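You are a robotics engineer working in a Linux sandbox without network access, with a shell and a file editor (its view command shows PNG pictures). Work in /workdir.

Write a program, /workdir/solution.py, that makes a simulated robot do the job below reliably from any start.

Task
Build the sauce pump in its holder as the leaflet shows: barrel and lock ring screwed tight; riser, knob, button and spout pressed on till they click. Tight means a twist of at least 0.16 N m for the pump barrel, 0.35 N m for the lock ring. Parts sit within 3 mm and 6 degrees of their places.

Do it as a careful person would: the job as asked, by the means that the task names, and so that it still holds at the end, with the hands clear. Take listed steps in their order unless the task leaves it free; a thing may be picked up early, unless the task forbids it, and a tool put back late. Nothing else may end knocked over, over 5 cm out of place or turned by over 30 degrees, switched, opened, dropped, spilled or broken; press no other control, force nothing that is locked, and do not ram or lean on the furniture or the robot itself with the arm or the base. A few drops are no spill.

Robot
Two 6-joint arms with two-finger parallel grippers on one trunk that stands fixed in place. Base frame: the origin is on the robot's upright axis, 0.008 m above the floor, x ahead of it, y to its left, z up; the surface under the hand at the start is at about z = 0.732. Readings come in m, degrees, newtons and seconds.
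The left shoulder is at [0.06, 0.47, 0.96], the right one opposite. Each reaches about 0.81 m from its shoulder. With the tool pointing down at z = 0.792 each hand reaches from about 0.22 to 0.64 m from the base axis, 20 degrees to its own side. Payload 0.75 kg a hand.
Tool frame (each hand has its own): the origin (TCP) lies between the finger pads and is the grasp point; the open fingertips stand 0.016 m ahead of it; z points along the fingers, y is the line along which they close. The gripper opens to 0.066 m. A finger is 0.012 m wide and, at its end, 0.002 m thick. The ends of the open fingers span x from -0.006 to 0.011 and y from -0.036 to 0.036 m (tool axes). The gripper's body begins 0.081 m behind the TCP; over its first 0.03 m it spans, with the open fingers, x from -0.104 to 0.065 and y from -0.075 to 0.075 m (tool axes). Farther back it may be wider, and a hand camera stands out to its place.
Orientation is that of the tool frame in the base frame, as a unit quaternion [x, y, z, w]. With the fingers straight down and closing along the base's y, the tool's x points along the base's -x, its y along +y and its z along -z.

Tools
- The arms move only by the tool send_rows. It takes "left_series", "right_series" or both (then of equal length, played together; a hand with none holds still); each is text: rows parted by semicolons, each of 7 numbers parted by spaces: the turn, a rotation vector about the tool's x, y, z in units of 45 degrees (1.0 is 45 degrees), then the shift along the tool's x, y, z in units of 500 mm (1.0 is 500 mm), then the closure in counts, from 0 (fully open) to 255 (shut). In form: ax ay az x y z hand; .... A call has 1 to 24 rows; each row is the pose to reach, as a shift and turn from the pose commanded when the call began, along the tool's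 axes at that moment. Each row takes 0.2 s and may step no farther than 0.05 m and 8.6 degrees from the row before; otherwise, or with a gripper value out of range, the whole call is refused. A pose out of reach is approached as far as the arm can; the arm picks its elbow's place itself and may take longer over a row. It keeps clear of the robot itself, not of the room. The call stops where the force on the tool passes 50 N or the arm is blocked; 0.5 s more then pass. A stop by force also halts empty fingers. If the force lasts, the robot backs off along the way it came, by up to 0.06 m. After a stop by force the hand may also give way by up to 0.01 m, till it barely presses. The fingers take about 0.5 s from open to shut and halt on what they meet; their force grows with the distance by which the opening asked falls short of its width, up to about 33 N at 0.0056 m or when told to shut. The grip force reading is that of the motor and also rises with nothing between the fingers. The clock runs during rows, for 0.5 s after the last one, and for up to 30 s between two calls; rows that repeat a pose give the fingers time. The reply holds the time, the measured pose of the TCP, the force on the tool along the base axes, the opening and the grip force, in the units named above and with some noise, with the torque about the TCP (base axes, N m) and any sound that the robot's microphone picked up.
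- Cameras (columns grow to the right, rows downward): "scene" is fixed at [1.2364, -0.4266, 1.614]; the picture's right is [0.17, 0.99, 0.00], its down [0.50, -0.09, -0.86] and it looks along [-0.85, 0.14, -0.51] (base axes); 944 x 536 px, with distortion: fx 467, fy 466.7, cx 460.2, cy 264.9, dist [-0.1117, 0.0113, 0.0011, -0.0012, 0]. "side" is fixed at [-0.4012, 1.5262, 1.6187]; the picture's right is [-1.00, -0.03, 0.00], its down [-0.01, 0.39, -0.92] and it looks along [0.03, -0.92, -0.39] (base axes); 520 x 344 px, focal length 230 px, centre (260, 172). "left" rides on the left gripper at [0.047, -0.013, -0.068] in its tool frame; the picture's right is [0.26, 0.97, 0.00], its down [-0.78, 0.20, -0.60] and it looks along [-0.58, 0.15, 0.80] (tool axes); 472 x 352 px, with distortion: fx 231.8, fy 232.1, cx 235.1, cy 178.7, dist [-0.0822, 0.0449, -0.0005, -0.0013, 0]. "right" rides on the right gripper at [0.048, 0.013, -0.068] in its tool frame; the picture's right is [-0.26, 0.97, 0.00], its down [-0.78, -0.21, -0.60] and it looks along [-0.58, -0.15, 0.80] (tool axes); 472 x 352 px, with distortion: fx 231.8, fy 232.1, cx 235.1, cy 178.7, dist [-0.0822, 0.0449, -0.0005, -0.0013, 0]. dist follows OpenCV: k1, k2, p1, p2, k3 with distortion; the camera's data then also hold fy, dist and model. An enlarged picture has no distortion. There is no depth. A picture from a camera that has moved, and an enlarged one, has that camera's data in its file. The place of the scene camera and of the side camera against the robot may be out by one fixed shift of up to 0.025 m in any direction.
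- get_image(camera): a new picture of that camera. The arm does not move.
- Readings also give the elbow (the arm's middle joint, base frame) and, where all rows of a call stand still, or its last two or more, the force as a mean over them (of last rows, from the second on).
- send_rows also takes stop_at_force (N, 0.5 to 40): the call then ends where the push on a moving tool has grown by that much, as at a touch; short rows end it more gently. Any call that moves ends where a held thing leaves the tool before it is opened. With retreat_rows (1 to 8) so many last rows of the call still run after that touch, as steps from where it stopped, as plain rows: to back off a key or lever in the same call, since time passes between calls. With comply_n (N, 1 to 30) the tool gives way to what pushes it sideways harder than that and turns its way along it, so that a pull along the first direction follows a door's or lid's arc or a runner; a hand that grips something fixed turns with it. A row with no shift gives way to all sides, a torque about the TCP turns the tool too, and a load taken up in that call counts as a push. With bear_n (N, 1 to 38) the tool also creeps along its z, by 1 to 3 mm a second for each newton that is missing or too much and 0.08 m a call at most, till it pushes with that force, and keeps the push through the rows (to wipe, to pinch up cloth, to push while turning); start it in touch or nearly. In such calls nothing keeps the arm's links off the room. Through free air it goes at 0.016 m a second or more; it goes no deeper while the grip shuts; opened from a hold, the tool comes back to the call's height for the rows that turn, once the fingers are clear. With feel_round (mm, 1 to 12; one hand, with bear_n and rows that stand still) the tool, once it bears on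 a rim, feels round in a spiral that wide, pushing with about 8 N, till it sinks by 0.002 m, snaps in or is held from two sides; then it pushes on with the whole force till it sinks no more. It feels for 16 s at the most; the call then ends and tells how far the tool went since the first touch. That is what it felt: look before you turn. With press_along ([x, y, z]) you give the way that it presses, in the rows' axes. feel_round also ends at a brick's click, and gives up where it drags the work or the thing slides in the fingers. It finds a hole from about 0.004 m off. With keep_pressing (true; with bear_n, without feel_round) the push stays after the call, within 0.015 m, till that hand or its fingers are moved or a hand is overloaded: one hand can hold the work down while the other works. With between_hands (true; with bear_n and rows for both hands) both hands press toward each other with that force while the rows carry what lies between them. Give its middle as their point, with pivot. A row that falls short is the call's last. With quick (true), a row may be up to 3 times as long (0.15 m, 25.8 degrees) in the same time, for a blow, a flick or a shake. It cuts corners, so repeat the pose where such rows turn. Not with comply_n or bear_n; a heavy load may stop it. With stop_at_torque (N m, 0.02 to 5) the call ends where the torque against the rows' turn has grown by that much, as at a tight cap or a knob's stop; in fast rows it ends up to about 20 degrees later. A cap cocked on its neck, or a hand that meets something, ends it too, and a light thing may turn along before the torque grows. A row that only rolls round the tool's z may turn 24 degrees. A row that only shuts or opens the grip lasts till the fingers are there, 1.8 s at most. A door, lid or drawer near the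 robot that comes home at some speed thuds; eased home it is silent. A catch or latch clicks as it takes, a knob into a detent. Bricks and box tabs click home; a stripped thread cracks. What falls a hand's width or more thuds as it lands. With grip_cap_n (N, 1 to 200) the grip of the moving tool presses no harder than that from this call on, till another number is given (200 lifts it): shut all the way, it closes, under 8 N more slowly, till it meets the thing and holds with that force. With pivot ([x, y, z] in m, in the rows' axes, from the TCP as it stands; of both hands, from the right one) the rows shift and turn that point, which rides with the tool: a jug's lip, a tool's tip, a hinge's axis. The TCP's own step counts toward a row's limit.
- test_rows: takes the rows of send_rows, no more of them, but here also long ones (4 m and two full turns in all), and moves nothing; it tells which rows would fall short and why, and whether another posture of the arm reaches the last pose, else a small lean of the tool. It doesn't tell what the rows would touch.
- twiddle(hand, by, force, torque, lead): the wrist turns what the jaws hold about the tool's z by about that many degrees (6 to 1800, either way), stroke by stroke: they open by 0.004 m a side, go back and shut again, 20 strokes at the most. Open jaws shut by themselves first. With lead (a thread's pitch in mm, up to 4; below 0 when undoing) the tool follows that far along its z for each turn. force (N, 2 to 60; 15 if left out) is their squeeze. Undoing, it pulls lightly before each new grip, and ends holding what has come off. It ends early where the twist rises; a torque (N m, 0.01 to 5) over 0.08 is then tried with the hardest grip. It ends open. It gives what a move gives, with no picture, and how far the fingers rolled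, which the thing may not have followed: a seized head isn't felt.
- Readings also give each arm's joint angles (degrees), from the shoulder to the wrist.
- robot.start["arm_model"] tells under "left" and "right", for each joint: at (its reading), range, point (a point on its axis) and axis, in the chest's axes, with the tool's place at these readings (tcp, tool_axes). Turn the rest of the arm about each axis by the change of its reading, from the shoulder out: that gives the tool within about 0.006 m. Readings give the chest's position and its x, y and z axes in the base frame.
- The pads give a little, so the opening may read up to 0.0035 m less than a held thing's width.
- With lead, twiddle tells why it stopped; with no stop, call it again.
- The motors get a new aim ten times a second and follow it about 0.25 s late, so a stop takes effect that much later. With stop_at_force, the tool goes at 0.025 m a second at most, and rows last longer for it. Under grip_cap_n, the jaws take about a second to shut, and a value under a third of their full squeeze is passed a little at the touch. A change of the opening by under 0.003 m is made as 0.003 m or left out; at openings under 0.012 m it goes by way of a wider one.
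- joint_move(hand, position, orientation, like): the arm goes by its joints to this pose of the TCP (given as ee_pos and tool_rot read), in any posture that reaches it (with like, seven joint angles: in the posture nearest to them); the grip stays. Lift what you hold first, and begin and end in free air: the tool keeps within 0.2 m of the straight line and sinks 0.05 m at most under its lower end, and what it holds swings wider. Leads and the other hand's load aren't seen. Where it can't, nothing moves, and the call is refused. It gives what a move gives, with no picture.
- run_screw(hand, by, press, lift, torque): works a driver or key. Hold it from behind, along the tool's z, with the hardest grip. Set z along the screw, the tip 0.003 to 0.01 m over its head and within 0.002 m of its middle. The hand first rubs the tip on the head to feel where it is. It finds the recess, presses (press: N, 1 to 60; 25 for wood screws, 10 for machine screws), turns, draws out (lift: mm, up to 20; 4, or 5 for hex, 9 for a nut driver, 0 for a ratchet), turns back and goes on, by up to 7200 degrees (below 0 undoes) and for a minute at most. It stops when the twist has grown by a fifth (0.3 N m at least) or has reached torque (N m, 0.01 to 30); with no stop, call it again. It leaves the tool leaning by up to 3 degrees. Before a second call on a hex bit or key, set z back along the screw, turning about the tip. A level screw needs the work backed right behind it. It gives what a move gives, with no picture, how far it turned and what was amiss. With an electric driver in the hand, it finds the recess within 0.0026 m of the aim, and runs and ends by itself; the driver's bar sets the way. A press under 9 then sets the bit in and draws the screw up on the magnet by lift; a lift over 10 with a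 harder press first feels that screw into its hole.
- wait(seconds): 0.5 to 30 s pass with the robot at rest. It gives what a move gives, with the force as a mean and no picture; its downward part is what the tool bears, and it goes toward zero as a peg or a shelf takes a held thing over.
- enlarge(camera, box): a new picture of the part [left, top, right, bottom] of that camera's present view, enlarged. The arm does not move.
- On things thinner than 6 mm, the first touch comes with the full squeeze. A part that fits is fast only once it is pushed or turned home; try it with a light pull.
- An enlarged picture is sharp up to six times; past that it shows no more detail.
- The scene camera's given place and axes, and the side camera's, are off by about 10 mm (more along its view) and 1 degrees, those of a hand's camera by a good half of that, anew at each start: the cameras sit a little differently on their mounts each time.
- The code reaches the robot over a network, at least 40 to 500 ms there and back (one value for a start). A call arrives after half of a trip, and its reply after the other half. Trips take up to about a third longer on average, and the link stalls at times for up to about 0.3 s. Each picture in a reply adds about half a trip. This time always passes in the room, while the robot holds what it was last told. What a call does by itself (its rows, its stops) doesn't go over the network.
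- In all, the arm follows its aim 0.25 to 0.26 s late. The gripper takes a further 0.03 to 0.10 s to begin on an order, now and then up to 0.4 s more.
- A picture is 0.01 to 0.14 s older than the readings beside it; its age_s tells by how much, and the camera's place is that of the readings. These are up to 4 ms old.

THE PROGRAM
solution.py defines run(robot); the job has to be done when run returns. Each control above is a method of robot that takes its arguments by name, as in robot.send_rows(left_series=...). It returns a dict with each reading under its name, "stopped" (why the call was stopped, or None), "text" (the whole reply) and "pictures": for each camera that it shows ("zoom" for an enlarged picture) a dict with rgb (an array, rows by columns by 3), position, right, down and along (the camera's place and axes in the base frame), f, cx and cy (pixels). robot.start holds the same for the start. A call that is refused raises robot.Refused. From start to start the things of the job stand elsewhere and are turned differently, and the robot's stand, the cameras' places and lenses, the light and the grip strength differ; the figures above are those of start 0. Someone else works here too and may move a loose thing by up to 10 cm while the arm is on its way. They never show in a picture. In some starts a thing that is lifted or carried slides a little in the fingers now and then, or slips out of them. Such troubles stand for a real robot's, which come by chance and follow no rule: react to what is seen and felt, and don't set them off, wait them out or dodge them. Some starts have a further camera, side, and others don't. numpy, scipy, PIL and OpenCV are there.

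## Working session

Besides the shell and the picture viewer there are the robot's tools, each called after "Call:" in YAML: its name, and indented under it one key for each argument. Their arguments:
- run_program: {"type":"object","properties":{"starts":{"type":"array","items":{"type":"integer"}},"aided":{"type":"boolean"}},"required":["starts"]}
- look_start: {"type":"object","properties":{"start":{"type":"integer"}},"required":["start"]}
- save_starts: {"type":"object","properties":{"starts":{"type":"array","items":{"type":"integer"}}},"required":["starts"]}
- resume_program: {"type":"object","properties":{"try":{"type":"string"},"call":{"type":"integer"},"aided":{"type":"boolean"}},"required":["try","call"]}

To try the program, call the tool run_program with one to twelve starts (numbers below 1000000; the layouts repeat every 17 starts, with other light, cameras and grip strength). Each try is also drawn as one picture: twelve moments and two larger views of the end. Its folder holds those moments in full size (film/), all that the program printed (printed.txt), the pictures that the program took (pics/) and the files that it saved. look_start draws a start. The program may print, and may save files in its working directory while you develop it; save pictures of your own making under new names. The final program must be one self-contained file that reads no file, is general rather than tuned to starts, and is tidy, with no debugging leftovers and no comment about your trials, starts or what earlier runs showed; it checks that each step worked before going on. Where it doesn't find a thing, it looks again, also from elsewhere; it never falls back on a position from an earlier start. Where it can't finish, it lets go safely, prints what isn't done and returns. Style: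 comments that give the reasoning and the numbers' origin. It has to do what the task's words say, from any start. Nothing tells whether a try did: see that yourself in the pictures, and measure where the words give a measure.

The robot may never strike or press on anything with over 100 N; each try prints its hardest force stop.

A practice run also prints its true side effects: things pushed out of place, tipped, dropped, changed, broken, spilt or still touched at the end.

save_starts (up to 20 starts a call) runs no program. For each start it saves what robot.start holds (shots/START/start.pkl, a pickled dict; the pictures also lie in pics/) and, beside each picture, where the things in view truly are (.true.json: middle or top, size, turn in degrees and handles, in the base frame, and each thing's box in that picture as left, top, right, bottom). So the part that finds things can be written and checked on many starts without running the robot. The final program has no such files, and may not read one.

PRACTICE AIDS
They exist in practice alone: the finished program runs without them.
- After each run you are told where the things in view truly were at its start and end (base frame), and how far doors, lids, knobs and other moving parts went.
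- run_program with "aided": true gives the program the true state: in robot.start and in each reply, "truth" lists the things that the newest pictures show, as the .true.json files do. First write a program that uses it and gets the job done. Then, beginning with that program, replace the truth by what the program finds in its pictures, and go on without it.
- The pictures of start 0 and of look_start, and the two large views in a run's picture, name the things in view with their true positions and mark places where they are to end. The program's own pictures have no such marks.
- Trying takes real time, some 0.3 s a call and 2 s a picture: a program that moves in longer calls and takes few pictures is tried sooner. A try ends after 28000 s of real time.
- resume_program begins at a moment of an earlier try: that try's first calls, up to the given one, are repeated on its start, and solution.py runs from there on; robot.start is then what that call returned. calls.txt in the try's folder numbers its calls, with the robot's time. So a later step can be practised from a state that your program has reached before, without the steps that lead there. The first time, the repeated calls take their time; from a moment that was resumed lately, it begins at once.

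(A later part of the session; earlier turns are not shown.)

View /workdir/tmp/b.png

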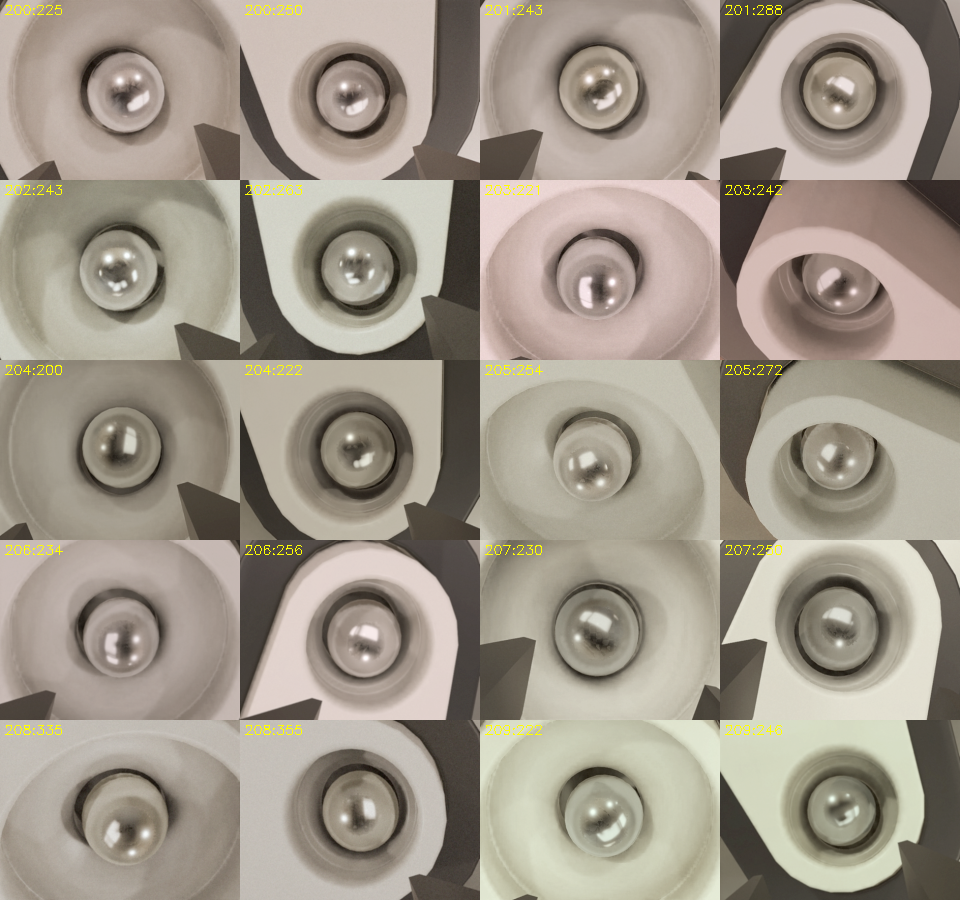

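View /workdir/tmp/a.png

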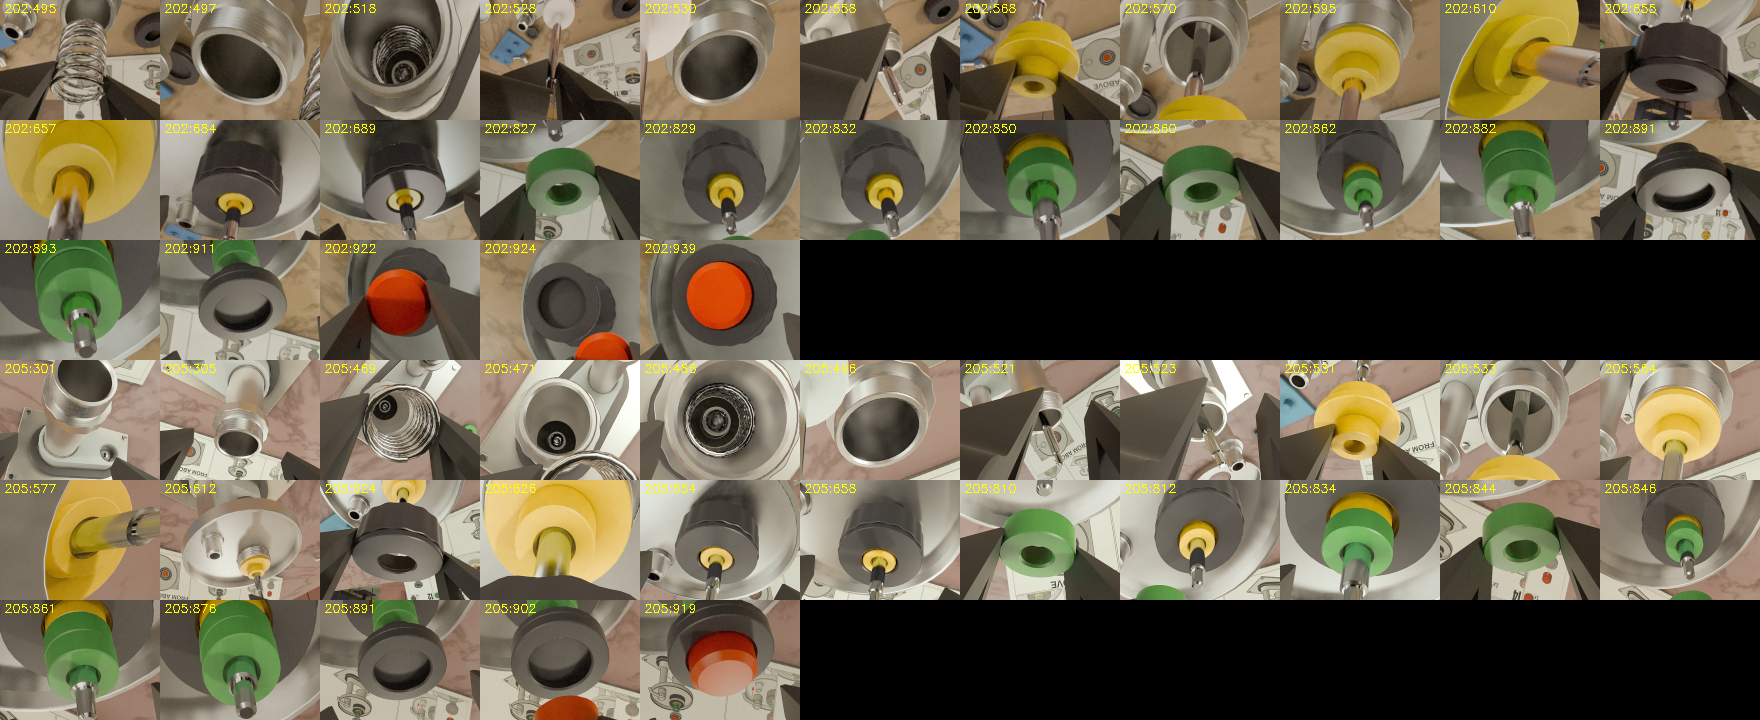

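```bash
cd /workdir && ls runs/072_start203/film; grep -nE "open\(|imwrite|imread|pickle|truth|np\.load|np\.save|\bDEV\b|\blog\(" solution.py | head -20; echo --; grep -nE "^(import|from) " solution.py; echo --; grep -n "print(" solution.py; echo --; grep -niE "\btrial|earlier run|start [0-9]|debug|TODO" solution.py | head; python3 -m py_compile solution.py && echo compiles
python3 - <<'E'
import cv2,glob
im=cv2.imread('runs/072_start203/film.png'); print(im.shape)
for f in sorted(glob.glob('runs/072_start203/film/*')): 
    i=cv2.imread(f); print(f, None if i is None else i.shape)
E
```

```text
00_0s.png
01_51s.png
02_86s.png
03_174s.png
04_329s.png
05_461s.png
06_713s.png
07_930s.png
08_1152s.png
09_1421s.png
10_1666s.png
11_2071s.png
510:    grey = np.log(grey.clip(30))
989:    light = np.log(sample(view.rgb, pixels).min(-1) + 25.0)
1213:            self.colours[cells] += np.log((flat[..., :3] + 8) / (bare + 8)) * weight[..., None]
--
1:import itertools
2:from collections import namedtuple
3:from contextlib import suppress
4:from copy import copy
5:from functools import cache, cached_property
6:from heapq import heappop, heappush
7:from operator import itemgetter
9:import cv2
10:import numpy as np
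11:from scipy.spatial import ConvexHull, cKDTree
12:from scipy.spatial.distance import cdist
13:from scipy.spatial.transform import Rotation
--
2388:        print(f"The {thing.kind.name} was pressed on firmly, but no click was heard.")
2538:        print(f"The {thing.kind.name} was turned until the fingers slipped, but the full twist was not felt.")
2540:        print(f"The {thing.kind.name} is tight {left:.0f} degrees before the end of its thread, so it may sit high.")
2608:            print(f"{thing.kind.name}: {trouble}")
2639:        print(f"The {thing.kind.name} has clicked, but does not show quite at its place.")
2650:            print(f"{thing.kind.name}: {trouble}")
2709:        print(f"Stopped: {trouble}. Not done:", ", ".join(step.kind.name for step in steps))
2713:        print(f"The hands are not back at rest: {trouble}")
--
compiles
(1000, 1280, 3)
runs/072_start203/film/00_0s.png (400, 640, 3)
runs/072_start203/film/01_51s.png (400, 640, 3)
runs/072_start203/film/02_86s.png (400, 640, 3)
runs/072_start203/film/03_174s.png (400, 640, 3)
runs/072_start203/film/04_329s.png (400, 640, 3)
runs/072_start203/film/05_461s.png (400, 640, 3)
runs/072_start203/film/06_713s.png (400, 640, 3)
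runs/072_start203/film/07_930s.png (400, 640, 3)
runs/072_start203/film/08_1152s.png (400, 640, 3)
runs/072_start203/film/09_1421s.png (400, 640, 3)
runs/072_start203/film/10_1666s.png (400, 640, 3)
runs/072_start203/film/11_2071s.png (400, 640, 3)
```

```bash
cd /workdir && python3 - <<'E'
import cv2,glob,numpy as np
ims=[]
for s in range(200,210):
    f=sorted(glob.glob(f'runs/072_start{s}/film/*'))[-1]
    im=cv2.imread(f)[40:360,120:520].copy()
    cv2.putText(im,f'{s} {f.split("_")[-1][:-4]}',(4,16),0,.55,(0,255,255),2); ims.append(im)
cv2.imwrite('tmp/c.png',np.vstack([np.hstack(ims[:5]),np.hstack(ims[5:])]))
E
```

```text
(no output)
```

View /workdir/tmp/c.png

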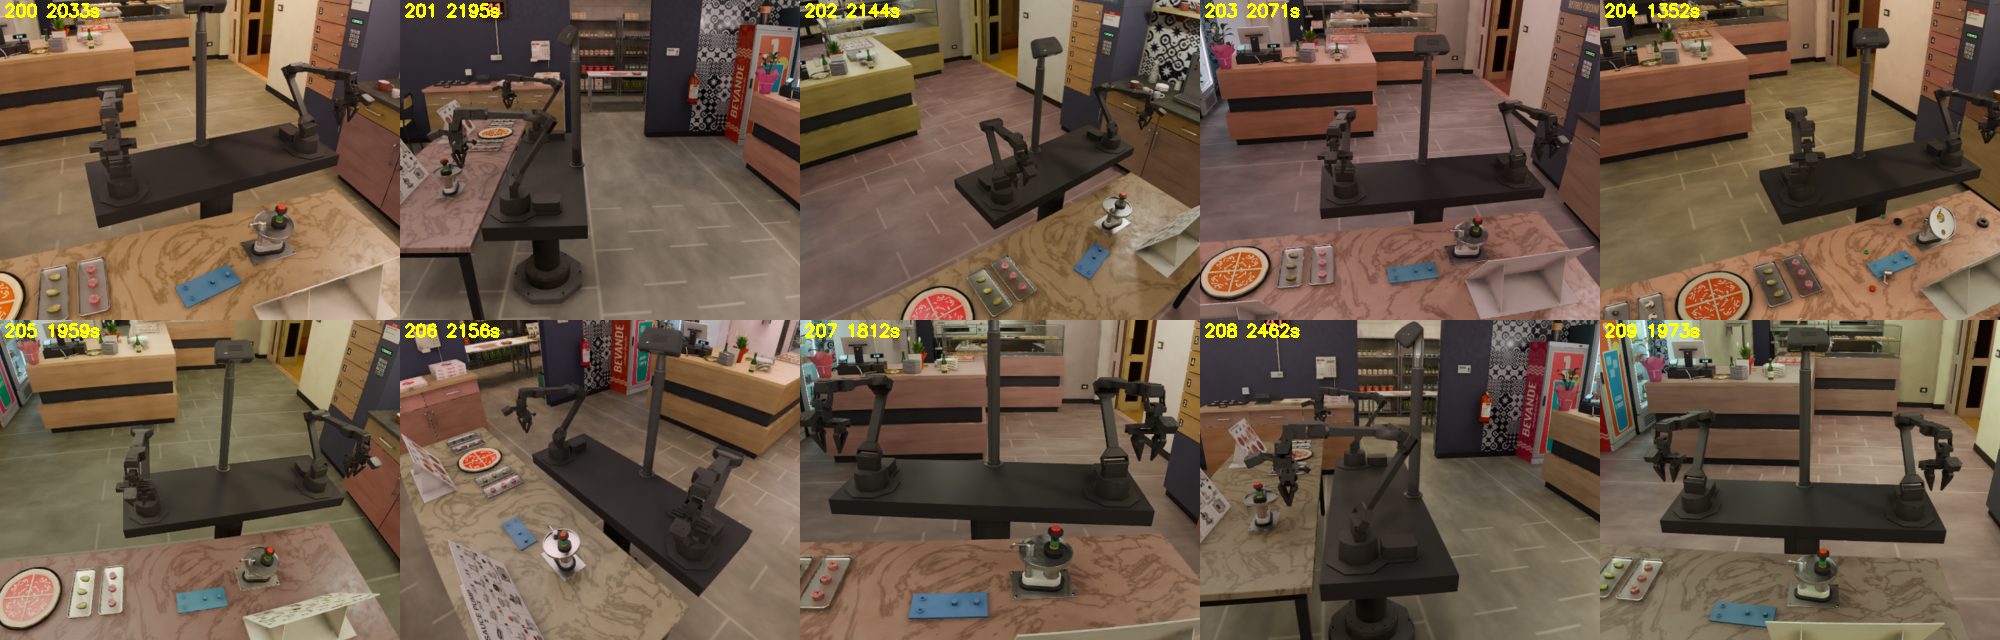

